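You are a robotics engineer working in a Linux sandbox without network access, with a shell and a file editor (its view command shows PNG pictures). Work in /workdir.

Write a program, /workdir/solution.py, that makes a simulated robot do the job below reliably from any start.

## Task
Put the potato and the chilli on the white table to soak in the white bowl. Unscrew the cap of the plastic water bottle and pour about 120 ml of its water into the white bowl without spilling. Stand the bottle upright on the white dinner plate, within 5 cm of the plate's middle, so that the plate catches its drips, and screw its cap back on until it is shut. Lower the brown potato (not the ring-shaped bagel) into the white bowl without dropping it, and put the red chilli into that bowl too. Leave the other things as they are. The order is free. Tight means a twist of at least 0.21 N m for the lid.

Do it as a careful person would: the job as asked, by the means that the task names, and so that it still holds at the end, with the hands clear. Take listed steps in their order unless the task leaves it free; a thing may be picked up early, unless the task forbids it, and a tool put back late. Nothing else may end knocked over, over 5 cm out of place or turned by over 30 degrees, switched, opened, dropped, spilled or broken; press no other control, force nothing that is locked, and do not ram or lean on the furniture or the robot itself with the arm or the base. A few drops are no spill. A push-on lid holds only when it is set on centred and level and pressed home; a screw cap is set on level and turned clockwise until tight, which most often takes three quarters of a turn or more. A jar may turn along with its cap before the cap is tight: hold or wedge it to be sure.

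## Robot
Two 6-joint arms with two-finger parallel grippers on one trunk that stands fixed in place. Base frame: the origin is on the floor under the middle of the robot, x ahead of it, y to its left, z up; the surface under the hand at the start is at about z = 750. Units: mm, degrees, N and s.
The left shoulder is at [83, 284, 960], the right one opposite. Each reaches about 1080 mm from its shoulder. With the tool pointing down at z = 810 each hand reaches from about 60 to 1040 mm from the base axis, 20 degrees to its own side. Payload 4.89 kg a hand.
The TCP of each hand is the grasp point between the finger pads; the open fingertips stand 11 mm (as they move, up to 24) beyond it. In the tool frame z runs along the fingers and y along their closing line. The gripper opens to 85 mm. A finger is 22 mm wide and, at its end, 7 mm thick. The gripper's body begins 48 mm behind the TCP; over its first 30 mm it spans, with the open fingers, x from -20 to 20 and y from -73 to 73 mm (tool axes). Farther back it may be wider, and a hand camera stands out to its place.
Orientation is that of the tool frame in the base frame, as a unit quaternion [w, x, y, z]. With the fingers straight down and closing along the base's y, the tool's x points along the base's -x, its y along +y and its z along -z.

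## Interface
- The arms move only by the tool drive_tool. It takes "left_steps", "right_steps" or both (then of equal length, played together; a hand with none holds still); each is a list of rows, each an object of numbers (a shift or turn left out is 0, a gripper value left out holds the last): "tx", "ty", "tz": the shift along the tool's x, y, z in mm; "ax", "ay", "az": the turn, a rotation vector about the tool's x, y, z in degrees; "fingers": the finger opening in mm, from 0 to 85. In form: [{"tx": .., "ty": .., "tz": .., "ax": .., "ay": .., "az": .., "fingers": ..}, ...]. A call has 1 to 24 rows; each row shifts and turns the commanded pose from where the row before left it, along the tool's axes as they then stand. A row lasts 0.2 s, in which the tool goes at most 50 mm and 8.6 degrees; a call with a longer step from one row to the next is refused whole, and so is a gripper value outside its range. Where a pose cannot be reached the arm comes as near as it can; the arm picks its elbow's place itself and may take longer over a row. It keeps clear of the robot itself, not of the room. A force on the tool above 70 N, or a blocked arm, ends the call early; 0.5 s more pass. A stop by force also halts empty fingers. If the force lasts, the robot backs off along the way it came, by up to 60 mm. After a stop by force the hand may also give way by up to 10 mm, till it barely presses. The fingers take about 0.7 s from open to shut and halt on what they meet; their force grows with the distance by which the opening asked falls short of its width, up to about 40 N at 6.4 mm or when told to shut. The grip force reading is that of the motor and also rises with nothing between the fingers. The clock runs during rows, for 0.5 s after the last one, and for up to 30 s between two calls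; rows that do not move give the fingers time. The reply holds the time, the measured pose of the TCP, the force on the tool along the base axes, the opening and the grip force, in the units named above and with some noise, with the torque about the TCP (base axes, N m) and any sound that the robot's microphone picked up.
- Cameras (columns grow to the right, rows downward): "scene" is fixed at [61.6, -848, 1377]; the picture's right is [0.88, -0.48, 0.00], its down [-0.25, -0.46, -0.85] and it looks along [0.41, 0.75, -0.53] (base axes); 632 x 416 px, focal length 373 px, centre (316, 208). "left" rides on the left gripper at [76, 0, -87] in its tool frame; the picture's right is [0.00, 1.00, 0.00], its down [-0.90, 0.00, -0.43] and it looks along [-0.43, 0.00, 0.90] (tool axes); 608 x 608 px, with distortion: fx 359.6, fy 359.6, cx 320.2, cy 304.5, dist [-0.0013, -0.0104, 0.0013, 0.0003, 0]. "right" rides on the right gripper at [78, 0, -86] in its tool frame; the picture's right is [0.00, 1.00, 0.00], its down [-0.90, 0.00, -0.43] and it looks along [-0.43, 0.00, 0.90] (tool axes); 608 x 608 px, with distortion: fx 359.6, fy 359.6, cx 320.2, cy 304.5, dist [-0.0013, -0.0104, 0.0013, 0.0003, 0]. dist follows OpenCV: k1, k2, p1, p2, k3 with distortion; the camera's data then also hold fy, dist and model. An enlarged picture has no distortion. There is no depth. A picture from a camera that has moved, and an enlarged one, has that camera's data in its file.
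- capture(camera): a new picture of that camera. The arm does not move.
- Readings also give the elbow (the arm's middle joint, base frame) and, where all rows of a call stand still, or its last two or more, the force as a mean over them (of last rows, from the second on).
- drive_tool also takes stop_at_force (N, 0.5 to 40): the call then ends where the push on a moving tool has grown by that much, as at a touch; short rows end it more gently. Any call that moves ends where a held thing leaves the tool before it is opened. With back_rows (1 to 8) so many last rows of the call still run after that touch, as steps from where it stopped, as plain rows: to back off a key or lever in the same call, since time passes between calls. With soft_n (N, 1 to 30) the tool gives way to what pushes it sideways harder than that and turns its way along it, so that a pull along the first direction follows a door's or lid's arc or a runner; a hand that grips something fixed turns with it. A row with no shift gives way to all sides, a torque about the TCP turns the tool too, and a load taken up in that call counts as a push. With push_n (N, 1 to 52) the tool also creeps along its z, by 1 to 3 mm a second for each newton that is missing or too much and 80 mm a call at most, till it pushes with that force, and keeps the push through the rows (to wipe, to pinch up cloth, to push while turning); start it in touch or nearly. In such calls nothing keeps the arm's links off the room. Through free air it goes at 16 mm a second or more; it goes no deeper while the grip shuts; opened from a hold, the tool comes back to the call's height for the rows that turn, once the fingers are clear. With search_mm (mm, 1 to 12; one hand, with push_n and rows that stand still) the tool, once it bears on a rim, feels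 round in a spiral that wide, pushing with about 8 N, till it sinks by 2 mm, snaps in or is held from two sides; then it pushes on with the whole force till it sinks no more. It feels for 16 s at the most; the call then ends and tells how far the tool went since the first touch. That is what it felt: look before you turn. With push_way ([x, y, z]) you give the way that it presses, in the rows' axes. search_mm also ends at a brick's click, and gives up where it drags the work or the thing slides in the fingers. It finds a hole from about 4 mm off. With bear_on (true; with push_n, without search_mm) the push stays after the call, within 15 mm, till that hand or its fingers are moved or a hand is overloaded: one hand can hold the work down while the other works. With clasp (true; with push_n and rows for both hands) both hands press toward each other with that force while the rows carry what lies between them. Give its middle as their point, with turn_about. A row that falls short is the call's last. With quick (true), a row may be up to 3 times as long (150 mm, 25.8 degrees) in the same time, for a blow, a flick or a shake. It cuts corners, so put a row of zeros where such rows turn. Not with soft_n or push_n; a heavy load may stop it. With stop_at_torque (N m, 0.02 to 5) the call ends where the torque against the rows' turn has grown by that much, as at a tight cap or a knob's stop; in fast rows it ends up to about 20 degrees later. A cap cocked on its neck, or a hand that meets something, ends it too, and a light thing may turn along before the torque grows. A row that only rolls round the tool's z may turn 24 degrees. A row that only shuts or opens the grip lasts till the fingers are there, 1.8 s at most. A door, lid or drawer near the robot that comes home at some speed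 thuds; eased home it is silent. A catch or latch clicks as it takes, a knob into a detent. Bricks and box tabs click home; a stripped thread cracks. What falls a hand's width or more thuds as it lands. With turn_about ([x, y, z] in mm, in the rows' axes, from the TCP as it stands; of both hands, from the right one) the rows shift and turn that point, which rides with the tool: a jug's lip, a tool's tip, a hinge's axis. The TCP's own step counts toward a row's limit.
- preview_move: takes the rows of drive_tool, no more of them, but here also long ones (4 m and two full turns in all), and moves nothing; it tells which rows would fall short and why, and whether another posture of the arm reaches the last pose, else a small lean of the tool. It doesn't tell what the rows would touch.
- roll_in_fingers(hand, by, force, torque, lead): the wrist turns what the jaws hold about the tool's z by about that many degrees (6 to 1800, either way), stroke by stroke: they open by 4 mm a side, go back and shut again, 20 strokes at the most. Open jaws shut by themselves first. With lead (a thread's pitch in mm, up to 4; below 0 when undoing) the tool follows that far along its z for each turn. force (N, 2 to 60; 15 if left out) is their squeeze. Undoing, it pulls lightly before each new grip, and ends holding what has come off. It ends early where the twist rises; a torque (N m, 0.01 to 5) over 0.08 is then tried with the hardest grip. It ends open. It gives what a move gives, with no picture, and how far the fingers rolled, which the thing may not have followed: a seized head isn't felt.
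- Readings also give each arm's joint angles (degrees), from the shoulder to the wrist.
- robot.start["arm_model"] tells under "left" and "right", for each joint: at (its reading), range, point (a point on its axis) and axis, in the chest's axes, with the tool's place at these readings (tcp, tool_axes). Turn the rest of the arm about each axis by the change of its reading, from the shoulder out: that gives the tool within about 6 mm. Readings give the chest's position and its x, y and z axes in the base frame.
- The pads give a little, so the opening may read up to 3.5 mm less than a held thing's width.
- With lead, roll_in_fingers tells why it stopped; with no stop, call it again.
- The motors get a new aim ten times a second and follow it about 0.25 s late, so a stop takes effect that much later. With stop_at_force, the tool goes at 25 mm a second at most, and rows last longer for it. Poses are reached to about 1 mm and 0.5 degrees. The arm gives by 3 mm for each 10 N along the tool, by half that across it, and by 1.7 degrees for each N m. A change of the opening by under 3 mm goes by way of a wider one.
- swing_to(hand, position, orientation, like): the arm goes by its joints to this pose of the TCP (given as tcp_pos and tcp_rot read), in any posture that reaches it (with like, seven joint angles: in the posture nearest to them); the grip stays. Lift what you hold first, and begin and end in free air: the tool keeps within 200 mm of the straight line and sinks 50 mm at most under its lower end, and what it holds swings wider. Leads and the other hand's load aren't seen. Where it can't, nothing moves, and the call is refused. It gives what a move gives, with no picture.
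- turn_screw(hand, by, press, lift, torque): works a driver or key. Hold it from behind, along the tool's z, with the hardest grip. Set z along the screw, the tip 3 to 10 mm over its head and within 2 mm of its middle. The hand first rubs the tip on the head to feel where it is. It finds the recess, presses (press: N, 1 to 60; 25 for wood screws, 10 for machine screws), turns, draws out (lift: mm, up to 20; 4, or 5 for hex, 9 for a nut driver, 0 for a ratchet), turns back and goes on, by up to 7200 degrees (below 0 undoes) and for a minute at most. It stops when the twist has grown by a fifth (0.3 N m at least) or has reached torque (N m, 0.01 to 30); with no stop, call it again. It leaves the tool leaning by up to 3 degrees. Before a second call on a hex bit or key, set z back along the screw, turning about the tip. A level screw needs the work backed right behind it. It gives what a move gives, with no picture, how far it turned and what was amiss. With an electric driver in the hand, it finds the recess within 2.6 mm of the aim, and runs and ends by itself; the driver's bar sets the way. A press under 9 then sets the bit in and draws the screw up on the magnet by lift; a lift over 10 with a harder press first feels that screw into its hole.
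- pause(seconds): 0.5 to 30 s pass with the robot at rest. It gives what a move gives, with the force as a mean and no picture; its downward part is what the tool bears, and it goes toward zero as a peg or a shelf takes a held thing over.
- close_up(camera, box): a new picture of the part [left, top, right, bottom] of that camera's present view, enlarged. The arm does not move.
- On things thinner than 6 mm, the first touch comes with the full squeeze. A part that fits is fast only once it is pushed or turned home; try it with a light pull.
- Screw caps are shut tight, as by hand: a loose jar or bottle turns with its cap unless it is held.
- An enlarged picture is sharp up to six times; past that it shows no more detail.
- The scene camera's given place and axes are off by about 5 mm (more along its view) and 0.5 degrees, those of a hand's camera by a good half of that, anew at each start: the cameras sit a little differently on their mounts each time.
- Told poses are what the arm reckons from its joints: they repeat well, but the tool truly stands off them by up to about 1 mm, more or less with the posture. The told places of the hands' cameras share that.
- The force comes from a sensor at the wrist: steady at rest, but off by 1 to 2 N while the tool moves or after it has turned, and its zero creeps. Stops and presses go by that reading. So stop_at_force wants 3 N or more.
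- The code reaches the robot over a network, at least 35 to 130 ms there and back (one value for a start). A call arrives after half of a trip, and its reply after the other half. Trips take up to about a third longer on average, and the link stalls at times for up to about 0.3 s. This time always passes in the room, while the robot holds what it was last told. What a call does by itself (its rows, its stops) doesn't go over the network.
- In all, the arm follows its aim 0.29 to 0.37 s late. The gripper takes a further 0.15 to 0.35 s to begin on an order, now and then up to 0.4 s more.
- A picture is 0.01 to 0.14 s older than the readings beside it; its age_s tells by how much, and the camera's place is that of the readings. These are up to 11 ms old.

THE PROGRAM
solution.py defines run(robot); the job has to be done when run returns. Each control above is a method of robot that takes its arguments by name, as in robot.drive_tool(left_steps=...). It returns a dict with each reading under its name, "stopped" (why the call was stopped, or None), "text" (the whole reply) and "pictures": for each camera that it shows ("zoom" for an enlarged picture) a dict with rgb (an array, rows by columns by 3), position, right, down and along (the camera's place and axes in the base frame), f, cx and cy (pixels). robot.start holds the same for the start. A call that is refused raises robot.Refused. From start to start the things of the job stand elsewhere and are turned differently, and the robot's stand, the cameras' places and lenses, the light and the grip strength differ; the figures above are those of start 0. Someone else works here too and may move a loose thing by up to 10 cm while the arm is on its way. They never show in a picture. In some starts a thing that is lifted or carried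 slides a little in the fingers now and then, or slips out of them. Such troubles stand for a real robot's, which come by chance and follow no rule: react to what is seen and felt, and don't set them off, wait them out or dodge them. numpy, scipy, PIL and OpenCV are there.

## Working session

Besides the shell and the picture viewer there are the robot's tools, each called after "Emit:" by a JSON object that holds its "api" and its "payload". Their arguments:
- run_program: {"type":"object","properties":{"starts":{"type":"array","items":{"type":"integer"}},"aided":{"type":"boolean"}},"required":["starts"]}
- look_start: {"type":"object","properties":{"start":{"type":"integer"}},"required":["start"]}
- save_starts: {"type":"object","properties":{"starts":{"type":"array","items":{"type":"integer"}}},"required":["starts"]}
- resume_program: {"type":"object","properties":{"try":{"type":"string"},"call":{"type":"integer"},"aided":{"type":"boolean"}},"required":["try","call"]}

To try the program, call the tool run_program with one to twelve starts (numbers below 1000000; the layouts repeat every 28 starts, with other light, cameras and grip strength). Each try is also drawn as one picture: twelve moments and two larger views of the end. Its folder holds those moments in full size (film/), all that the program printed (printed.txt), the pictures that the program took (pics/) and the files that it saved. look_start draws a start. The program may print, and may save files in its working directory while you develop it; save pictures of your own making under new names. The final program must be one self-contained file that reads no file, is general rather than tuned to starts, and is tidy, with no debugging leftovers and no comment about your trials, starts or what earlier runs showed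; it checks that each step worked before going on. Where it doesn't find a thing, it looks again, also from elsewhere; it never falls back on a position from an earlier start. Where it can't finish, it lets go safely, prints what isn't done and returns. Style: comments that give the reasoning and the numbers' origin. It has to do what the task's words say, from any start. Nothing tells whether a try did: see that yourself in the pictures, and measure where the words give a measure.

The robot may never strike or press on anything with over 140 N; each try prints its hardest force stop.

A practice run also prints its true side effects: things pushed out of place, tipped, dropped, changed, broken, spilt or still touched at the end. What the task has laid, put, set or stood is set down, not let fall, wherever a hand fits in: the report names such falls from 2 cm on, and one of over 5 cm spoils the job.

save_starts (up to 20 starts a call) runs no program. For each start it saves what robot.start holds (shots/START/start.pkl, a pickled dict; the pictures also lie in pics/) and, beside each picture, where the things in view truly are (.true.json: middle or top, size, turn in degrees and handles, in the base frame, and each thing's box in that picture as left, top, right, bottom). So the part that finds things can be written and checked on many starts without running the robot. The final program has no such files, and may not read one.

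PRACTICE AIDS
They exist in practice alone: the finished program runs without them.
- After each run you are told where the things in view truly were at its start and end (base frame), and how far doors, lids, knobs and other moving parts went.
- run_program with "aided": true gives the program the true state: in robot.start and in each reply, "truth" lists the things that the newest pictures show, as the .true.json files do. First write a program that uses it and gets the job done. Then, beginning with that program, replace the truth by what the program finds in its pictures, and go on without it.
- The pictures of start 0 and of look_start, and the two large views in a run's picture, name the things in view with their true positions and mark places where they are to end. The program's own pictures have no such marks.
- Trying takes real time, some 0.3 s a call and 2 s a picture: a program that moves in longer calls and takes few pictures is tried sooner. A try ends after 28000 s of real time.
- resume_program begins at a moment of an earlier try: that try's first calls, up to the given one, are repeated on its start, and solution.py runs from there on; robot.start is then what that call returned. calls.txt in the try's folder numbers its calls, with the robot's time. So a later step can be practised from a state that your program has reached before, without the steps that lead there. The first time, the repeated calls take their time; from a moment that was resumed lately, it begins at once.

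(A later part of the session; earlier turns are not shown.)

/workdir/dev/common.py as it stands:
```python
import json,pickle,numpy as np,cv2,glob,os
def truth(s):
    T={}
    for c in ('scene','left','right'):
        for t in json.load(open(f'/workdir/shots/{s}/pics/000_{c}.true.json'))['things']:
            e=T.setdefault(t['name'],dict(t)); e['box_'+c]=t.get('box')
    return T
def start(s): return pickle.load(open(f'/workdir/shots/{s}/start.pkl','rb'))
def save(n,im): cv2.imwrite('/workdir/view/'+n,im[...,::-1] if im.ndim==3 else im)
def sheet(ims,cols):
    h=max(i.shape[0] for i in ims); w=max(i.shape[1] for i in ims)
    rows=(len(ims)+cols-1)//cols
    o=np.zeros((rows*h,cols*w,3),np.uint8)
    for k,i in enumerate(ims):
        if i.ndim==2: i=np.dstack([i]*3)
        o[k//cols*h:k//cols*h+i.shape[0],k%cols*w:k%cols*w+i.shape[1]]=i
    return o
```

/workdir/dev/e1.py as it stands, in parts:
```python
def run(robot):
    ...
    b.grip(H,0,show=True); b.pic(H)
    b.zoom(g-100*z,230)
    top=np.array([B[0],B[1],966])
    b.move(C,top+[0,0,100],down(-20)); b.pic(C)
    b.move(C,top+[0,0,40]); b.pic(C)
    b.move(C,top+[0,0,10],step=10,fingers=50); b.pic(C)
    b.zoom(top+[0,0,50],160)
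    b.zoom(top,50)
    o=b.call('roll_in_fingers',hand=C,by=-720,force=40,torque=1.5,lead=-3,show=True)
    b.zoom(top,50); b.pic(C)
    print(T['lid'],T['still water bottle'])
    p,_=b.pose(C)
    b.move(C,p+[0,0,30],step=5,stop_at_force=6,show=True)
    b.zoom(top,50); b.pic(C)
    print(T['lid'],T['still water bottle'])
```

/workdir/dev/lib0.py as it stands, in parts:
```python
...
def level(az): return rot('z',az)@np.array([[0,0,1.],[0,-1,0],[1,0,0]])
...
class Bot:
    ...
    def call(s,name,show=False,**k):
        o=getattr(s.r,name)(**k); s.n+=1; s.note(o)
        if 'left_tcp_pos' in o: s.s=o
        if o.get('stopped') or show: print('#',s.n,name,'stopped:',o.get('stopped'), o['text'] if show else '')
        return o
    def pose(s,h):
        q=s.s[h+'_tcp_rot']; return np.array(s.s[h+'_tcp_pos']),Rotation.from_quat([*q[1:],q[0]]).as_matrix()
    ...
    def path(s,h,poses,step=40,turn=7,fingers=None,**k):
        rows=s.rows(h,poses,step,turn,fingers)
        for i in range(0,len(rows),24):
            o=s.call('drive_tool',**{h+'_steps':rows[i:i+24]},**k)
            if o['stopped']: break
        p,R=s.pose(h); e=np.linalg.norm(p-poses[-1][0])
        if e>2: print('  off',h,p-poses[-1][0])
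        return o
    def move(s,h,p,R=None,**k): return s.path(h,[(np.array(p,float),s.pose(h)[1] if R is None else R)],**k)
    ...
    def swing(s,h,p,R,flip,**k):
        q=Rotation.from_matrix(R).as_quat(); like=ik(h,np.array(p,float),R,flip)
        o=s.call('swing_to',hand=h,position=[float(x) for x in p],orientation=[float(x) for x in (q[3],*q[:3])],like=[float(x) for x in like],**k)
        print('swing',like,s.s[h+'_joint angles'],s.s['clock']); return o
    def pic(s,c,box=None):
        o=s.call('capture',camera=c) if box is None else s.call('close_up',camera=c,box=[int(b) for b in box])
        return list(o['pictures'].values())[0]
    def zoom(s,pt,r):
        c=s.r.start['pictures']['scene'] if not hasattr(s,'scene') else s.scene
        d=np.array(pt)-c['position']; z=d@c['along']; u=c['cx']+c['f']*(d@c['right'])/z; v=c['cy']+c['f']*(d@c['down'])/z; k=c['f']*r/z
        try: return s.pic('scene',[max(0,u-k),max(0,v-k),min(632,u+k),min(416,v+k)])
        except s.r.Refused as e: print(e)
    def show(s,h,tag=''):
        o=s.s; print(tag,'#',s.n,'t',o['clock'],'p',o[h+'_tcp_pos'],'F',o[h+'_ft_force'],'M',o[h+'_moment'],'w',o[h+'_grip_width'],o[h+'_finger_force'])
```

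Emit:
{"api": "run_program", "payload": {"starts": [0,1,2,3,4,5,6,7,8,9,10,11], "aided": true}}

```text
start 0: the program ran to its end; ended at 6 s after 6 calls; force stops 0; side effects: none; picture: runs/005_start0/film.png
truly, at the start (base frame, mm): still water bottle middle [357.0, 205.0, 856.0], turned -78.0 degrees; cereal bowl middle [453.0, 35.0, 784.0], turned -34.0 degrees; dinner plate middle [436.0, -365.0, 762.0], turned 175.0 degrees; potato middle [686.0, 133.0, 774.0], turned 163.0 degrees; chilli middle [1008.0, 22.0, 759.0], turned 137.0 degrees; lid middle [357.0, 205.0, 960.0], turned -78.0 degrees
truly, at the end (base frame, mm): still water bottle middle [357.0, 205.0, 856.0], turned -78.0 degrees; cereal bowl middle [453.0, 35.0, 784.0], turned -34.0 degrees; dinner plate middle [436.0, -365.0, 762.0], turned 175.0 degrees; potato middle [686.0, 133.0, 774.0], turned 163.0 degrees; chilli middle [1008.0, 22.0, 759.0], turned 137.0 degrees
T 4199 [ 2.6  5.4  9.  11.4]

start 1: the program ran to its end; ended at 5 s after 6 calls; force stops 0; side effects: none; picture: runs/005_start1/film.png
truly, at the start (base frame, mm): still water bottle middle [238.0, 243.0, 856.0], turned -106.0 degrees; cereal bowl middle [281.0, -67.0, 784.0], turned -141.0 degrees; dinner plate middle [339.0, -336.0, 762.0], turned 176.0 degrees; potato middle [699.0, 202.0, 774.0], turned -143.0 degrees; chilli middle [862.0, 26.0, 759.0], turned 174.0 degrees; lid middle [238.0, 243.0, 960.0], turned -107.0 degrees; banana middle [695.0, -108.0, 766.0]
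truly, at the end (base frame, mm): still water bottle middle [238.0, 243.0, 856.0], turned -106.0 degrees; cereal bowl middle [281.0, -67.0, 784.0], turned -141.0 degrees; dinner plate middle [339.0, -336.0, 762.0], turned 176.0 degrees; potato middle [699.0, 202.0, 774.0], turned -143.0 degrees; chilli middle [862.0, 26.0, 759.0], turned 174.0 degrees
T 4200 [ 2.5  5.9  9.3 11.8]

start 2: the program ran to its end; ended at 6 s after 6 calls; force stops 0; side effects: none; picture: runs/005_start2/film.png
truly, at the start (base frame, mm): still water bottle middle [798.0, 138.0, 856.0], turned 46.0 degrees; cereal bowl middle [599.0, 111.0, 784.0], turned -58.0 degrees; dinner plate middle [638.0, -271.0, 762.0], turned -74.0 degrees; potato middle [949.0, 385.0, 774.0], turned -172.0 degrees; chilli middle [735.0, 263.0, 759.0], turned 165.0 degrees; lid middle [798.0, 138.0, 960.0], turned 46.0 degrees; wide usb plug middle [746.0, 438.0, 753.0], turned -140.0 degrees
truly, at the end (base frame, mm): still water bottle middle [798.0, 138.0, 856.0], turned 46.0 degrees; cereal bowl middle [599.0, 111.0, 784.0], turned -58.0 degrees; dinner plate middle [638.0, -271.0, 762.0], turned -74.0 degrees; potato middle [949.0, 385.0, 774.0], turned -172.0 degrees; chilli middle [735.0, 263.0, 759.0], turned 165.0 degrees; lid middle [798.0, 138.0, 960.0], turned 46.0 degrees
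T 4133 [ 2.8  5.6  8.4 12.7]

start 3: the program ran to its end; ended at 5 s after 6 calls; force stops 0; side effects: none; picture: runs/005_start3/film.png
truly, at the start (base frame, mm): still water bottle middle [271.0, 245.0, 856.0], turned 65.0 degrees; cereal bowl middle [407.0, 56.0, 784.0], turned -10.0 degrees; dinner plate middle [353.0, -229.0, 762.0], turned -4.0 degrees; potato middle [511.0, 268.0, 774.0], turned -60.0 degrees; chilli middle [791.0, 175.0, 759.0], turned 180.0 degrees; lid middle [271.0, 245.0, 960.0], turned 65.0 degrees; banana middle [695.0, -8.0, 766.0]; takeout bowl middle [769.0, -142.0, 785.0], turned 0.0 degrees; wide usb plug middle [496.0, 438.0, 753.0], turned -140.0 degrees
truly, at the end (base frame, mm): still water bottle middle [271.0, 245.0, 856.0], turned 65.0 degrees; cereal bowl middle [407.0, 56.0, 784.0], turned -10.0 degrees; dinner plate middle [353.0, -229.0, 762.0], turned -4.0 degrees; potato middle [511.0, 268.0, 774.0], turned -60.0 degrees; chilli middle [791.0, 175.0, 759.0], turned 180.0 degrees
T 4202 [ 2.8  5.7  8.5 11.7]

start 4: the program ran to its end; ended at 5 s after 6 calls; force stops 0; side effects: none; picture: runs/005_start4/film.png
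truly, at the start (base frame, mm): still water bottle middle [550.0, 79.0, 856.0], turned -89.0 degrees; cereal bowl middle [711.0, -59.0, 784.0], turned -113.0 degrees; dinner plate middle [603.0, -368.0, 762.0], turned 19.0 degrees; potato middle [605.0, 237.0, 774.0], turned -13.0 degrees; chilli middle [947.0, 12.0, 759.0], turned -2.0 degrees; lid middle [550.0, 79.0, 960.0], turned -89.0 degrees
truly, at the end (base frame, mm): still water bottle middle [550.0, 79.0, 856.0], turned -89.0 degrees; cereal bowl middle [711.0, -59.0, 784.0], turned -113.0 degrees; dinner plate middle [603.0, -368.0, 762.0], turned 19.0 degrees; potato middle [605.0, 237.0, 774.0], turned -13.0 degrees; chilli middle [947.0, 12.0, 759.0], turned -2.0 degrees; lid middle [550.0, 79.0, 960.0], turned -89.0 degrees
T 4193 [ 2.9  5.5  8.5 11.3]

start 5: the program ran to its end; ended at 5 s after 6 calls; force stops 0; side effects: none; picture: runs/005_start5/film.png
truly, at the start (base frame, mm): still water bottle middle [282.0, 244.0, 856.0], turned -135.0 degrees; cereal bowl middle [481.0, 98.0, 784.0], turned 83.0 degrees; dinner plate middle [376.0, -226.0, 762.0], turned 79.0 degrees; potato middle [634.0, 261.0, 774.0], turned 101.0 degrees; chilli middle [874.0, 164.0, 759.0], turned -57.0 degrees; lid middle [282.0, 244.0, 960.0], turned -135.0 degrees; wide usb plug middle [546.0, 388.0, 753.0], turned -140.0 degrees; cross screwdriver middle [610.0, 560.0, 765.0], turned 8.0 degrees
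truly, at the end (base frame, mm): still water bottle middle [282.0, 244.0, 856.0], turned -135.0 degrees; cereal bowl middle [481.0, 98.0, 784.0], turned 83.0 degrees; dinner plate middle [376.0, -226.0, 762.0], turned 79.0 degrees; potato middle [634.0, 261.0, 774.0], turned 101.0 degrees; chilli middle [874.0, 164.0, 759.0], turned -57.0 degrees
T 4130 [ 2.6  5.7  9.  11.5]

start 6: the program ran to its end; ended at 6 s after 6 calls; force stops 0; side effects: none; picture: runs/005_start6/film.png
truly, at the start (base frame, mm): still water bottle middle [482.0, 413.0, 856.0], turned -44.0 degrees; cereal bowl middle [492.0, 256.0, 784.0], turned 68.0 degrees; dinner plate middle [555.0, -259.0, 762.0], turned 135.0 degrees; potato middle [848.0, 337.0, 774.0], turned -40.0 degrees; chilli middle [1013.0, 185.0, 759.0], turned 22.0 degrees; lid middle [482.0, 413.0, 960.0], turned -44.0 degrees; wide usb plug middle [696.0, 438.0, 753.0], turned -140.0 degrees; cross screwdriver middle [760.0, 610.0, 765.0], turned 8.0 degrees
truly, at the end (base frame, mm): still water bottle middle [482.0, 413.0, 856.0], turned -44.0 degrees; cereal bowl middle [492.0, 256.0, 784.0], turned 68.0 degrees; dinner plate middle [555.0, -259.0, 762.0], turned 135.0 degrees; potato middle [848.0, 337.0, 774.0], turned -40.0 degrees; chilli middle [1013.0, 185.0, 759.0], turned 22.0 degrees; lid middle [482.0, 413.0, 960.0], turned -44.0 degrees
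T 4272 [ 3.2  5.6  9.  12.4]

start 7: the program ran to its end; ended at 6 s after 6 calls; force stops 0; side effects: none; picture: runs/005_start7/film.png
truly, at the start (base frame, mm): still water bottle middle [642.0, 369.0, 856.0], turned 126.0 degrees; cereal bowl middle [691.0, -30.0, 784.0], turned 0.0 degrees; dinner plate middle [721.0, -279.0, 762.0], turned 10.0 degrees; potato middle [832.0, 241.0, 774.0], turned -110.0 degrees; chilli middle [891.0, -10.0, 759.0], turned -163.0 degrees; lid middle [642.0, 369.0, 960.0], turned 126.0 degrees; wide usb plug middle [796.0, 338.0, 753.0], turned -140.0 degrees; cross screwdriver middle [860.0, 510.0, 765.0], turned 8.0 degrees
truly, at the end (base frame, mm): still water bottle middle [642.0, 369.0, 856.0], turned 126.0 degrees; cereal bowl middle [691.0, -30.0, 784.0], turned 0.0 degrees; dinner plate middle [721.0, -279.0, 762.0], turned 10.0 degrees; potato middle [832.0, 241.0, 774.0], turned -110.0 degrees; chilli middle [891.0, -10.0, 759.0], turned -163.0 degrees; lid middle [642.0, 369.0, 960.0], turned 126.0 degrees
T 4131 [ 3.   6.4  9.4 13.7]

start 8: the program ran to its end; ended at 5 s after 6 calls; force stops 0; side effects: none; picture: runs/005_start8/film.png
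truly, at the start (base frame, mm): still water bottle middle [329.0, 15.0, 856.0], turned 122.0 degrees; cereal bowl middle [594.0, 126.0, 784.0], turned -71.0 degrees; dinner plate middle [608.0, -351.0, 762.0], turned 180.0 degrees; potato middle [464.0, 292.0, 774.0], turned 35.0 degrees; chilli middle [946.0, -55.0, 759.0], turned 92.0 degrees; lid middle [329.0, 15.0, 960.0], turned 122.0 degrees; banana middle [795.0, -108.0, 766.0]; wide usb plug middle [596.0, 338.0, 753.0], turned -140.0 degrees
truly, at the end (base frame, mm): still water bottle middle [329.0, 15.0, 856.0], turned 122.0 degrees; cereal bowl middle [594.0, 126.0, 784.0], turned -71.0 degrees; dinner plate middle [608.0, -351.0, 762.0], turned 180.0 degrees; potato middle [464.0, 292.0, 774.0], turned 35.0 degrees; chilli middle [946.0, -55.0, 759.0], turned 92.0 degrees
T 4262 [ 2.5  5.4  8.9 12.6]

start 9: the program ran to its end; ended at 5 s after 6 calls; force stops 0; side effects: none; picture: runs/005_start9/film.png
truly, at the start (base frame, mm): still water bottle middle [735.0, -156.0, 856.0], turned -134.0 degrees; cereal bowl middle [810.0, 20.0, 784.0], turned 76.0 degrees; dinner plate middle [900.0, 297.0, 762.0], turned 90.0 degrees; potato middle [919.0, -279.0, 774.0], turned -91.0 degrees; chilli middle [419.0, 146.0, 759.0], turned -158.0 degrees; lid middle [735.0, -156.0, 960.0], turned -134.0 degrees; raisin bagel middle [590.0, -43.0, 769.0]; wide usb plug middle [754.0, -289.0, 753.0], turned 40.0 degrees; long usb cable middle [462.0, -370.0, 752.0]; banana middle [555.0, 158.0, 766.0]; cross screwdriver middle [690.0, -460.0, 765.0], turned -172.0 degrees; takeout bowl middle [481.0, 292.0, 785.0], turned 180.0 degrees
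truly, at the end (base frame, mm): still water bottle middle [735.0, -156.0, 856.0], turned -134.0 degrees; cereal bowl middle [810.0, 20.0, 784.0], turned 76.0 degrees; dinner plate middle [900.0, 297.0, 762.0], turned 90.0 degrees; potato middle [919.0, -279.0, 774.0], turned -91.0 degrees; chilli middle [419.0, 146.0, 759.0], turned -158.0 degrees; lid middle [735.0, -156.0, 960.0], turned -134.0 degrees
T 4263 [ 3.5  6.4  9.5 12.5]

start 10: the program ran to its end; ended at 6 s after 6 calls; force stops 0; side effects: none; picture: runs/005_start10/film.png
truly, at the start (base frame, mm): still water bottle middle [501.0, 154.0, 856.0], turned -129.0 degrees; cereal bowl middle [754.0, 16.0, 784.0], turned 168.0 degrees; dinner plate middle [754.0, -248.0, 762.0], turned -171.0 degrees; potato middle [1002.0, 249.0, 774.0], turned -106.0 degrees; chilli middle [680.0, 155.0, 759.0], turned 160.0 degrees; lid middle [501.0, 154.0, 960.0], turned -129.0 degrees; wide usb plug middle [746.0, 388.0, 753.0], turned -140.0 degrees
truly, at the end (base frame, mm): still water bottle middle [501.0, 154.0, 856.0], turned -129.0 degrees; cereal bowl middle [754.0, 16.0, 784.0], turned 168.0 degrees; dinner plate middle [754.0, -248.0, 762.0], turned -171.0 degrees; potato middle [1002.0, 249.0, 774.0], turned -106.0 degrees; chilli middle [680.0, 155.0, 759.0], turned 160.0 degrees; lid middle [501.0, 154.0, 960.0], turned -129.0 degrees
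T 4133 [ 3.2  6.5  9.9 14. ]

start 11: the program ran to its end; ended at 5 s after 6 calls; force stops 0; side effects: none; picture: runs/005_start11/film.png
truly, at the start (base frame, mm): still water bottle middle [507.0, 191.0, 856.0], turned 137.0 degrees; cereal bowl middle [737.0, 148.0, 784.0], turned -80.0 degrees; dinner plate middle [755.0, -198.0, 762.0], turned 84.0 degrees; potato middle [637.0, 463.0, 774.0], turned 128.0 degrees; chilli middle [1048.0, 244.0, 759.0], turned -51.0 degrees; lid middle [507.0, 191.0, 960.0], turned 137.0 degrees; wide usb plug middle [746.0, 438.0, 753.0], turned -140.0 degrees
truly, at the end (base frame, mm): still water bottle middle [507.0, 191.0, 856.0], turned 137.0 degrees; cereal bowl middle [737.0, 148.0, 784.0], turned -80.0 degrees; dinner plate middle [755.0, -198.0, 762.0], turned 84.0 degrees; potato middle [637.0, 463.0, 774.0], turned 128.0 degrees; chilli middle [1048.0, 244.0, 759.0], turned -51.0 degrees; lid middle [507.0, 191.0, 960.0], turned 137.0 degrees
T 4270 [ 3.3  5.8  9.3 12.3]
```

```bash
cd /workdir/dev; cat >> common.py <<'E'
def loadpic(f):
    p=json.load(open(f[:-4]+'.json')); p={k:(np.array(v) if isinstance(v,list) else v) for k,v in p.items()}
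    p['rgb']=cv2.imread(f)[...,::-1].copy(); p['file']=f; return p
def pics(run,pat='*'): return [loadpic(f) for f in sorted(glob.glob(f'/workdir/runs/{run}/pics/{pat}.png'))]
E
python3 -c "
from common import *
ims=[]
for s in (1,2,11):
    P=[p for p in pics(f'005_start{s}') if '000_' not in p['file']]
    ims+=[cv2.resize(p['rgb'],(380,380),interpolation=cv2.INTER_AREA) for p in P]
save('s.png',sheet(ims,4))"
```

```text
(no output)
```

View /workdir/view/s.png

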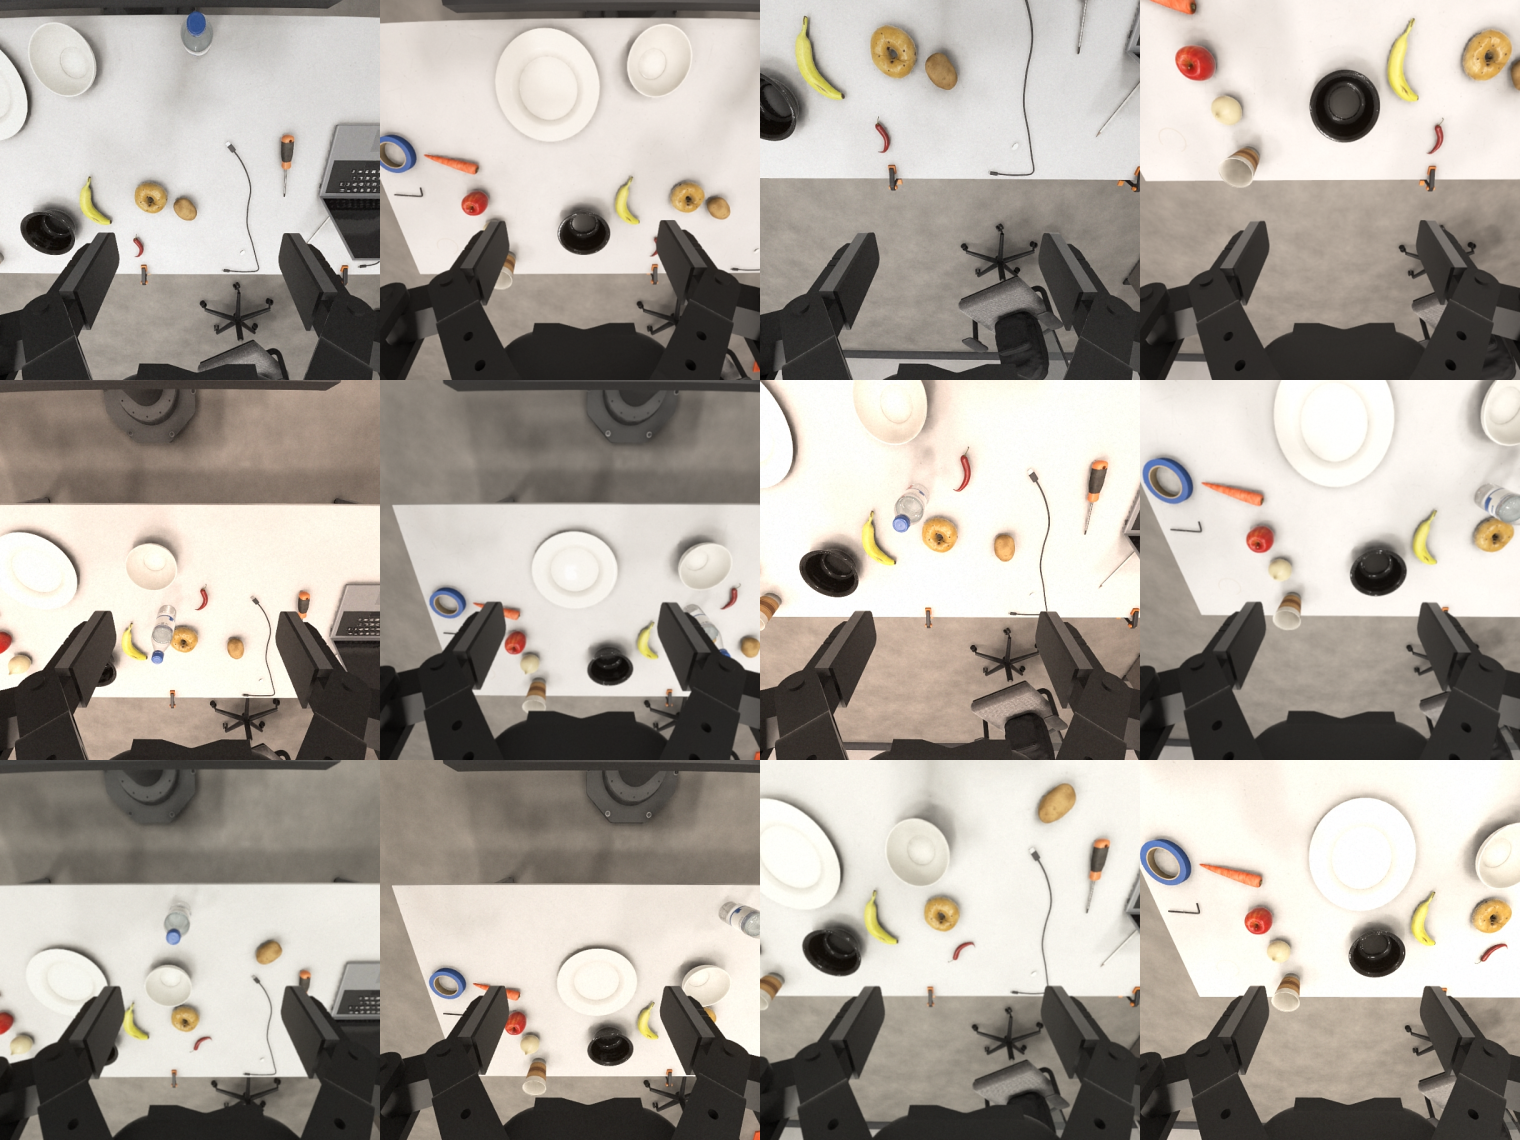

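```bash
cd /workdir/dev; cat > t1.py <<'E'
from common import *
from lib0 import *
def project(p,X):
    d=np.atleast_2d(X)-p['position']; z=d@p['along']; x=d@p['right']/z; y=d@p['down']/z
    if 'dist' in p:
        k1,k2,p1,p2,k3=p['dist']; r=x*x+y*y; g=1+k1*r+k2*r*r
        x,y=x*g+2*p1*x*y+p2*(r+2*x*x),y*g+p1*(r+2*y*y)+2*p2*x*y
    return np.stack([p['cx']+p['f']*x,p['cy']+p['f']*y],-1)
if __name__=='__main__':
  ims=[]
  for s,c in ((0,'left'),(3,'left'),(3,'right')):
    d=start(s); p=d['pictures'][c]; q=d[c+'_tcp_rot']; R=Rotation.from_quat([*q[1:],q[0]]).as_matrix()
    print(R.T@(p['position']-d[c+'_tcp_pos']))
    im=p['rgb'][330:450,120:520]; im=(255*(im/255)**0.6).astype(np.uint8); im=cv2.resize(im,None,fx=3.5,fy=3.5,interpolation=cv2.INTER_CUBIC)
    for X in [(x,y*sg,z) for x in(-11,11) for y in (42.6,49.6) for sg in(-1,1) for z in (11,-26.5)]:
        u,v=project(p,d[c+'_tcp_pos']+R@np.array(X))[0]; cv2.circle(im,(int((u-120+.5)*3.5),int((v-330+.5)*3.5)),3,(255,0,0),-1)
    ims.append(im)
  save('s.png',sheet(ims,1))
  for s in range(6):
    d=start(s)
    for c in ('left','right'):
        p=d['pictures'][c]; q=d[c+'_tcp_rot']; R=Rotation.from_quat([*q[1:],q[0]]).as_matrix()
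        print(s,c,R.T@(p['position']-d[c+'_tcp_pos']),(R.T@p['along']).round(4).tolist())
E
python3 t1.py
```

```text
[ 76.    -0.15 -87.6 ]
[ 76.5   0.7 -88.1]
[ 76.8  -0.7 -85.7]
0 left [ 76.    -0.15 -87.6 ] [-0.4308, 0.0013, 0.9025]
0 right [ 78.5   0.5 -85. ] [-0.4305, 0.0014, 0.9026]
1 left [ 77.08   0.98 -88.34] [-0.4309, -0.0013, 0.9024]
1 right [ 76.5   -0.55 -85.8 ] [-0.4297, -0.001, 0.9029]
2 left [ 77.   -0.1 -88. ] [-0.4301, 0.0008, 0.9027]
2 right [ 75.7   -0.43 -86.  ] [-0.4302, 0.0015, 0.9027]
3 left [ 76.5   0.7 -88.1] [-0.4302, 0.0015, 0.9027]
3 right [ 76.8  -0.7 -85.7] [-0.4304, 0.0009, 0.9027]
4 left [ 75.7   0.  -88.2] [-0.4304, 0.0002, 0.9027]
4 right [ 76.9   0.4 -85.9] [-0.4302, 0.0001, 0.9027]
5 left [ 76.1  -0.8 -87.8] [-0.4308, -0.0006, 0.9025]
5 right [ 76.     0.28 -85.7 ] [-0.4302, 0.0003, 0.9027]
```

View /workdir/view/s.png

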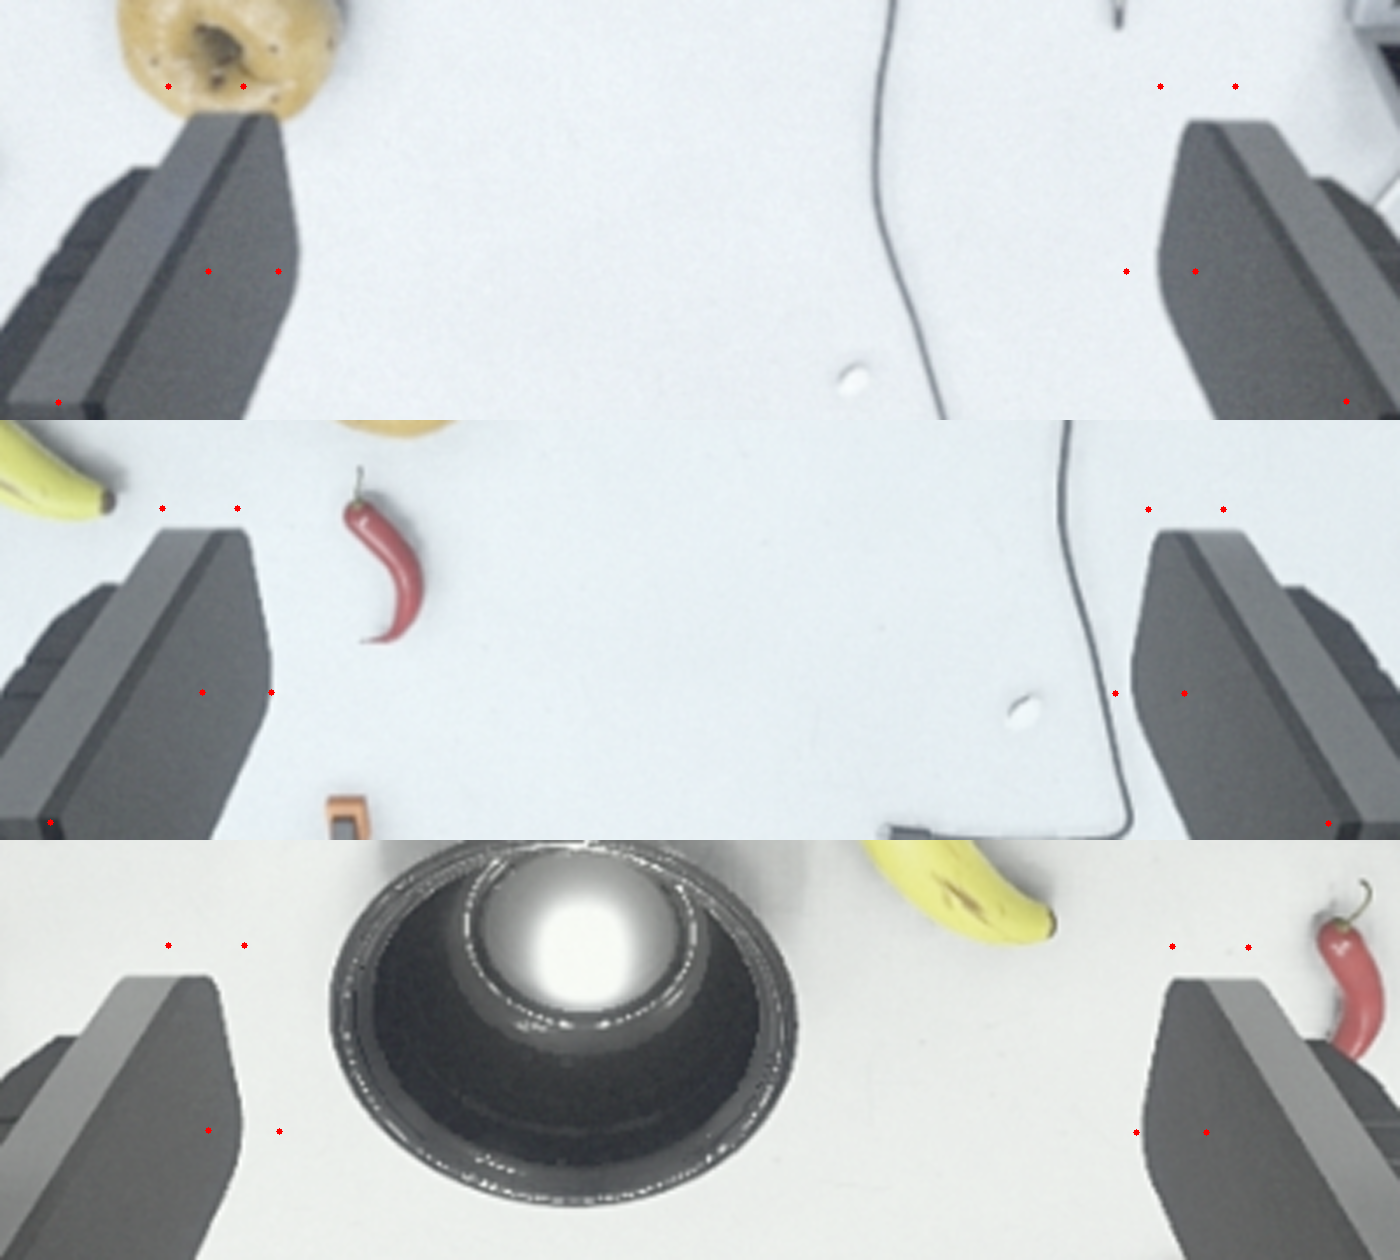

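```bash
cd /workdir/dev; cat > t2.py <<'E'
from t1 import *
def hand_spheres(w):
    jy=w/2+7.5; jz=-77.5+np.sqrt(57.5**2-(jy-13.2)**2)
    a=np.arcsin(37/57.5)-np.arcsin((jy-13.2)/57.5)
    kn=(30.6+31.5*np.cos(a)+3.8*np.sin(a),-83.5+31.5*np.sin(a)-3.8*np.cos(a))
    bars=[((w/2+4,jz+40.5),(w/2+4,jz+10),4,11),((w/2+9,jz+27),(w/2+11,jz+2),6,11),((jy,jz),(jy+18,jz-6.5),8,14),((jy+18,jz-6.5),kn,7,14),(kn,(30.6,-83.5),7,14),((jy,jz),(13.2,-77.5),7,20)]
    S=[]
    for p,q,r,hw in bars:
        for y,z in np.linspace(p,q,int(np.hypot(*np.subtract(p,q))/r)+2):
            S+=[(x,s*y,z,r) for s in(-1,1) for x in (r-hw,0,hw-r)]
    S+=[(0,0,z,41) for z in range(-100,-270,-20)]+[(x,0,-242,42) for x in range(20,130,20)]
    S+=[(83,0,-100,24),(55,0,-110,12),(-48,0,-105,22)]
    return np.array(S)
d='../runs/003_start14/pics/'
p=loadpic(d+'017_zoom.png'); K=2.2
im=cv2.resize(p['rgb'],None,fx=K,fy=K); im=(255*(im/255)**0.7).astype(np.uint8)
g=np.array([586.6,6.2,865.4]);R=level(35)
off=np.array([216,137])-project(p,[586,6,966])[0]; print(off)
for x,y,z,r in hand_spheres(63):
    X=g+R@[x,y,z]; u=(project(p,X)[0]+off)*K; cv2.circle(im,(int(u[0]),int(u[1])),int(K*r*p['f']/((X-p['position'])@p['along'])),(255,0,0),1)
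im1=im[130:800]
p=loadpic(d+'001_zoom.png'); im=cv2.resize(p['rgb'],None,fx=K,fy=K)
off=np.array([321.5,47])-project(p,[586,6,966])[0]; print(off)
def circ(c,r,z,col):
    t=np.linspace(0,6.3,80); u=(project(p,np.c_[c[0]+r*np.cos(t),c[1]+r*np.sin(t),0*t+z])+off)*K; cv2.polylines(im,[u.astype(np.int32)],False,col,1)
for r,h in ((74.5,67),(70,48),(60,28),(48,15),(35,7),(33,0)): circ((737,4),r,750+h,(255,0,0))
for r,h in ((28,0),(32,10),(32,130),(28,148),(22,168),(15,186),(16,197)): circ((586,6),r,750+h,(0,160,0))
save('s.png',np.vstack([im1,im]))
E
python3 t2.py
```

```text
[-0.08  4.17]
[ 0.07 12.06]
```

View /workdir/view/s.png

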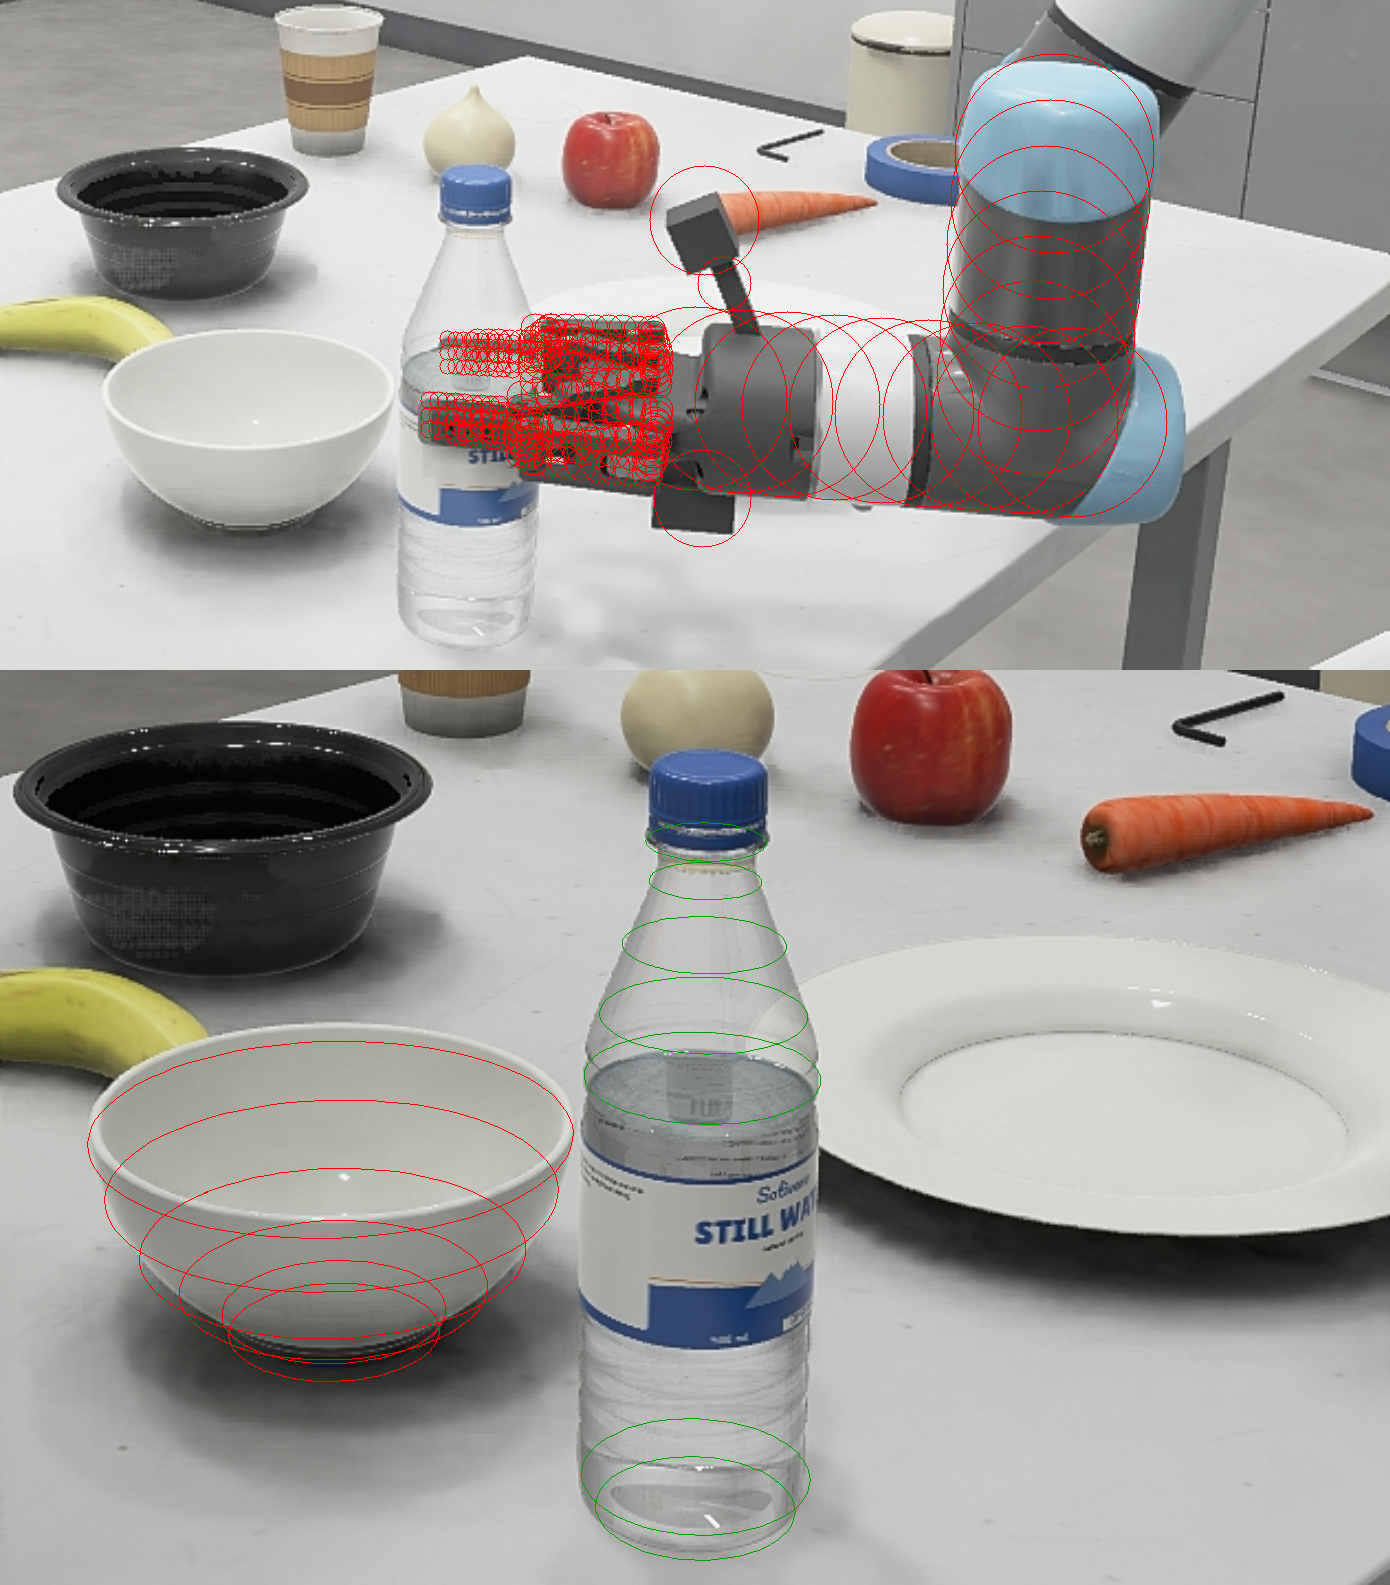

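```bash
mkdir -p /workdir/dev/src; cd /workdir/dev; cat > t3.py <<'E'
from t1 import *
from scipy import ndimage
def feats(g):
    out=[]
    for sg,(u0,u1) in ((1,(130,250)),(-1,(390,510))):
        w=g[325:440,u0:u1][:,::sg].astype(float)
        thr=(np.percentile(w,10)+np.percentile(w,75))/2
        lab,_=ndimage.label(w<thr); m=lab==lab[-1,15]
        cover=np.clip((thr-w)/(thr-np.percentile(w,10))/1.0+0.5,0,1)*ndimage.binary_dilation(m,iterations=2)
        rows=np.where(m.any(1))[0]; top=rows[0]
        cols=np.where(m[top+3])[0][5:-5]
        v=top+3.5-np.median(cover[:top+4,cols].sum(0))
        e=np.where(m.any(0))[0][-1]
        u=e-4.5+np.sort(cover[:,e-4:].sum(1))[-6:].mean()
        out.append((u0+u if sg>0 else u1-1-u,325+v))
    return out
A=[]
for s in range(40):
    d=start(s)
    for c in ('left','right'):
        p=d['pictures'][c]; q=d[c+'_tcp_rot']; R=Rotation.from_quat([*q[1:],q[0]]).as_matrix()
        try: (ul,vl),(ur,vr)=feats(p['rgb'].max(2))
        except Exception as e: continue
        P=lambda X:project(p,d[c+'_tcp_pos']+R@np.array(X))[0]
        A.append([c=='left',ul-P((-9,-42.6,10.5))[0],ur-P((-9,42.6,10.5))[0],vl-P((10,-46,9))[1],vr-P((10,46,9))[1],ul,ur,vl,vr])
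A=np.array(A); A=A[np.isfinite(A).all(1)]; A=A[(abs(A[:,3]-A[:,4])<5)&(abs(A[:,1]-A[:,2])<20)]
for k in (0,1):
    B=A[A[:,0]==k]; print(len(B),B.mean(0),B.std(0))
print(np.c_[(A[:,1]+A[:,2])/2,A[:,2]-A[:,1],(A[:,3]+A[:,4])/2,A[:,4]-A[:,3]].std(0),np.c_[(A[:,1]+A[:,2])/2,A[:,2]-A[:,1],(A[:,3]+A[:,4])/2,A[:,4]-A[:,3]].mean(0))
# colours
def balance(rgb):
    x=cv2.GaussianBlur(rgb.astype(np.float32),(0,0),0.8); s=x[::4,::4].reshape(-1,3); v=s.max(1)
    white=np.percentile(s.mean(1),85)
    k=(v<248)&(s.mean(1)>0.55*white)&(v-s.min(1)<0.25*v)
    g=np.median(s[k]/s[k].mean(1,keepdims=True),0)
    return cv2.cvtColor(x/g/white,cv2.COLOR_RGB2HSV),g
C={};G=[]
for s in range(40):
    d=start(s);T=truth(s)
    for c in ('left','right'):
        p=d['pictures'][c]; hsv,g=balance(p['rgb']);G.append(g)
        for n in ('potato','chilli','lid','raisin bagel','banana'):
            if n not in T: continue
            u,v=project(p,T[n]['centre'])[0].astype(int)
            if not(20<u<588 and 20<v<335 or 230<u<410 and 20<v<480): continue
            w=hsv[v-12:v+13,u-12:u+13].reshape(-1,3); w=w[w[:,1]>0.25]
            if len(w)>20: w[:,0]=(w[:,0]+60)%360-60; C.setdefault(n,[]).append(np.percentile(w,[10,50,90],axis=0).T.ravel())
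for n,v in C.items(): v=np.array(v); print(n,len(v)); print('  ',v.min(0)); print('  ',v.max(0))
print(np.min(G,0),np.max(G,0))
E
python3 t3.py 2>&1 | grep -v Warn
```

```text
  return _methods._mean(a, axis=axis, dtype=dtype,
  ret = ret.dtype.type(ret / rcount)
21 [  0.     0.73  -0.16  -2.52  -2.46 196.91 443.32 362.22 362.25] [0.   6.38 6.37 5.51 5.84 6.32 5.68 5.43 5.76]
15 [  1.    -2.46   2.41   1.     1.47 195.08 444.18 361.61 362.15] [ 0.    7.07  6.64 11.68 11.48  7.19  6.6  11.73 11.54]
[5.48 7.84 8.81 1.32] [ 0.16  1.51 -0.94  0.23]
potato 42
   [33.4  34.65 35.25  0.37  0.4   0.43  0.5   0.66  0.68]
   [35.6  37.51 40.88  0.44  0.46  0.5   0.8   0.86  0.92]
chilli 24
   [-6.79 -4.21 -2.39  0.28  0.38  0.51  0.38  0.57  0.7 ]
   [2.54 3.08 4.64 0.37 0.57 0.65 0.59 0.69 0.82]
banana 13
   [53.64 56.57 57.58  0.28  0.39  0.53  0.54  0.84  0.91]
   [58.88 67.67 73.26  0.42  0.56  0.61  0.89  1.    1.04]
lid 21
   [217.35 217.66 219.3    0.27   0.33   0.44   0.46   0.6    0.61]
   [221.94 222.64 223.71   0.63   0.68   0.69   0.82   0.92   0.96]
raisin bagel 7
   [31.06 36.43 37.58  0.33  0.46  0.54  0.28  0.56  0.7 ]
   [33.76 38.53 40.94  0.41  0.53  0.6   0.38  0.78  0.91]
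[0.94 0.98 0.89] [1.12 1.02 1.05]
```

```bash
cd /workdir/dev; cat > e4.py <<'E'
import time
def run(robot):
    b=Bot(robot); T=b.T; b.scene=b.pic('scene'); H,C='right','left'; t0=time.time()
    def rep(tag,o):
        extra=[l for l in o['text'].split('\n') if not l.startswith(('left','right','chest','clock'))]
        b.show(C,tag); b.show(H,'   holder'); b.zoom([586,6,960],45); print('    ',round(time.time()-t0),extra,b.s[C+'_joint angles'][6],[T['lid'][k] for k in('centre','yaw','tilt')],[T['still water bottle'][k] for k in('centre','yaw','tilt')])
    for off in ([0,0],[2.5,0]):
        b.move(C,[586+off[0],6+off[1],994],step=10)
        o=b.move(C,[586+off[0],6+off[1],974],step=1,stop_at_force=4); rep('touch',o)
        if off[0]==0:
            for k in range(3):
                o=b.call('drive_tool',left_steps=[{'az':10}]*10,push_n=6,stop_at_torque=0.4); rep('turn',o)
                if o['stopped']: break
        o=b.call('roll_in_fingers',hand=C,by=900,force=30,torque=0.5,lead=3); rep('roll',o)
        o=b.call('roll_in_fingers',hand=C,by=90,force=30,torque=0.5,lead=3); rep('roll2',o)
        if off[0]: break
        b.move(C,[586,6,976],step=10)
        o=b.call('roll_in_fingers',hand=C,by=-900,force=40,torque=1.5,lead=-3); rep('undo',o)
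        p,_=b.pose(C); b.move(C,p+[0,0,30],step=5)
E
cat lib0.py e4.py > ../solution.py
```

```text
(no output)
```

Emit:
{"api": "resume_program", "payload": {"try": "003_start14", "call": 29, "aided": true}}

```text
start 14: the program ran to its end; ended at 202 s after 25 calls; force stops 0; side effects: cold water bottle is still touched; picture: runs/006_start14/film.png
truly, at the start (base frame, mm): still water bottle middle [586.0, 6.0, 856.0], turned -92.0 degrees; cereal bowl middle [737.0, 4.0, 784.0], turned 59.0 degrees; dinner plate middle [644.0, -292.0, 762.0], turned 75.0 degrees; potato middle [881.0, 264.0, 774.0], turned 107.0 degrees; chilli middle [1024.0, 190.0, 759.0], turned -145.0 degrees; lid middle [586.0, 6.0, 960.0], turned -92.0 degrees; wide usb plug middle [746.0, 388.0, 753.0], turned -140.0 degrees
truly, at the end (base frame, mm): still water bottle middle [585.0, 6.0, 857.0], turned -101.0 degrees; cereal bowl middle [737.0, 4.0, 784.0], turned 59.0 degrees; dinner plate middle [644.0, -292.0, 762.0], turned 75.0 degrees; potato middle [881.0, 264.0, 774.0], turned 107.0 degrees; chilli middle [1024.0, 190.0, 759.0], turned -145.0 degrees; lid middle [636.0, 25.0, 756.0], turned 97.0 degrees; raisin bagel middle [910.0, 143.0, 769.0]; banana middle [945.0, -58.0, 766.0]; wide usb plug middle [746.0, 388.0, 753.0], turned -140.0 degrees
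 the torque asked for'] -130.6 [[585.0, 6.0, 960.0], -51.0, 0] [[585.0, 6.0, 857.0], -100.0, 0]
# 13 roll_in_fingers stopped: the twist at the wrist rose to the torque asked for 
roll2 # 13 t 96.3 p [585.9, 6.2, 977.0] F [-13.1, -5.4, -6.4] M [0.81, -1.75, 0.35] w 47.4 0.0
   holder # 13 t 96.3 p [586.5, 6.2, 865.5] F [-1.5, 2.9, 2.3] M [-0.23, 0.28, -0.28] w 61.0 28.7
     122 ['fingers rolled: 1.0', 'strokes: 2', 'stopped: the twist at the wrist rose to the torque asked for'] -77.0 [[585.0, 6.0, 960.0], -51.0, 0] [[585.0, 6.0, 857.0], -100.0, 0]
# 16 roll_in_fingers stopped: it has come off its thread and is still held 
undo # 16 t 122.5 p [585.8, 6.0, 985.4] F [-0.1, 0.3, -0.9] M [-0.05, -0.01, 0.0] w 31.1 33.7
   holder # 16 t 122.5 p [586.5, 6.2, 865.5] F [-1.0, 2.5, 2.6] M [-0.3, 0.31, -0.27] w 61.0 28.6
     188 ['fingers rolled: -410.0', 'strokes: 3', 'stopped: it has come off its thread and is still held'] 153.2 [[586.0, 6.0, 969.0], -2.0, 1] [[585.0, 6.0, 857.0], -100.0, 0]
# 20 drive_tool stopped: stopped in row 12 (left hand): the force on the tool changed by as much as was asked; the commanded pose now lies on the row's line, as far along as the tool got 
  off left [ 0.5 -0.2 11.9]
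touch # 20 t 129.0 p [589.0, 5.8, 985.9] F [-0.2, -0.1, 0.7] M [0.0, -0.02, 0.01] w 31.1 33.7
   holder # 20 t 129.0 p [586.5, 6.2, 865.5] F [-1.3, 2.3, 3.0] M [-0.33, 0.34, -0.3] w 61.0 28.8
     206 ["stopped in row 12 (left hand): the force on the tool changed by as much as was asked; the commanded pose now lies on the row's line, as far along as the tool got"] 153.1 [[589.0, 6.0, 969.0], -2.0, 1] [[585.0, 6.0, 857.0], -100.0, 0]
# 22 roll_in_fingers stopped: the grip shut on nothing 
roll # 22 t 199.6 p [585.9, 5.1, 987.1] F [-9.3, -4.0, -4.2] M [0.59, -1.2, 0.22] w 0.0 27.1
   holder # 22 t 199.6 p [586.5, 6.2, 865.3] F [-1.2, 3.4, 2.5] M [-0.24, 0.32, -0.38] w 61.0 28.8
     378 ['heard: thud', 'fingers rolled: 482.0', 'strokes: 6', 'stopped: the grip shut on nothing'] -9.1 [[636.0, 25.0, 756.0], 97.0, 180] [[585.0, 6.0, 857.0], -101.0, 0]
# 24 roll_in_fingers stopped: the jaws are shut, and hold nothing 
roll2 # 24 t 201.9 p [585.9, 5.1, 987.1] F [-9.1, -3.7, -3.8] M [0.57, -1.2, 0.22] w 0.0 27.2
   holder # 24 t 201.9 p [586.4, 6.2, 865.3] F [-1.2, 3.0, 2.5] M [-0.21, 0.28, -0.35] w 61.0 28.5
     385 ['fingers rolled: 0.0', 'strokes: 0', 'stopped: the jaws are shut, and hold nothing'] -9.1 [[636.0, 25.0, 756.0], 97.0, 180] [[585.0, 6.0, 857.0], -101.0, 0]
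```

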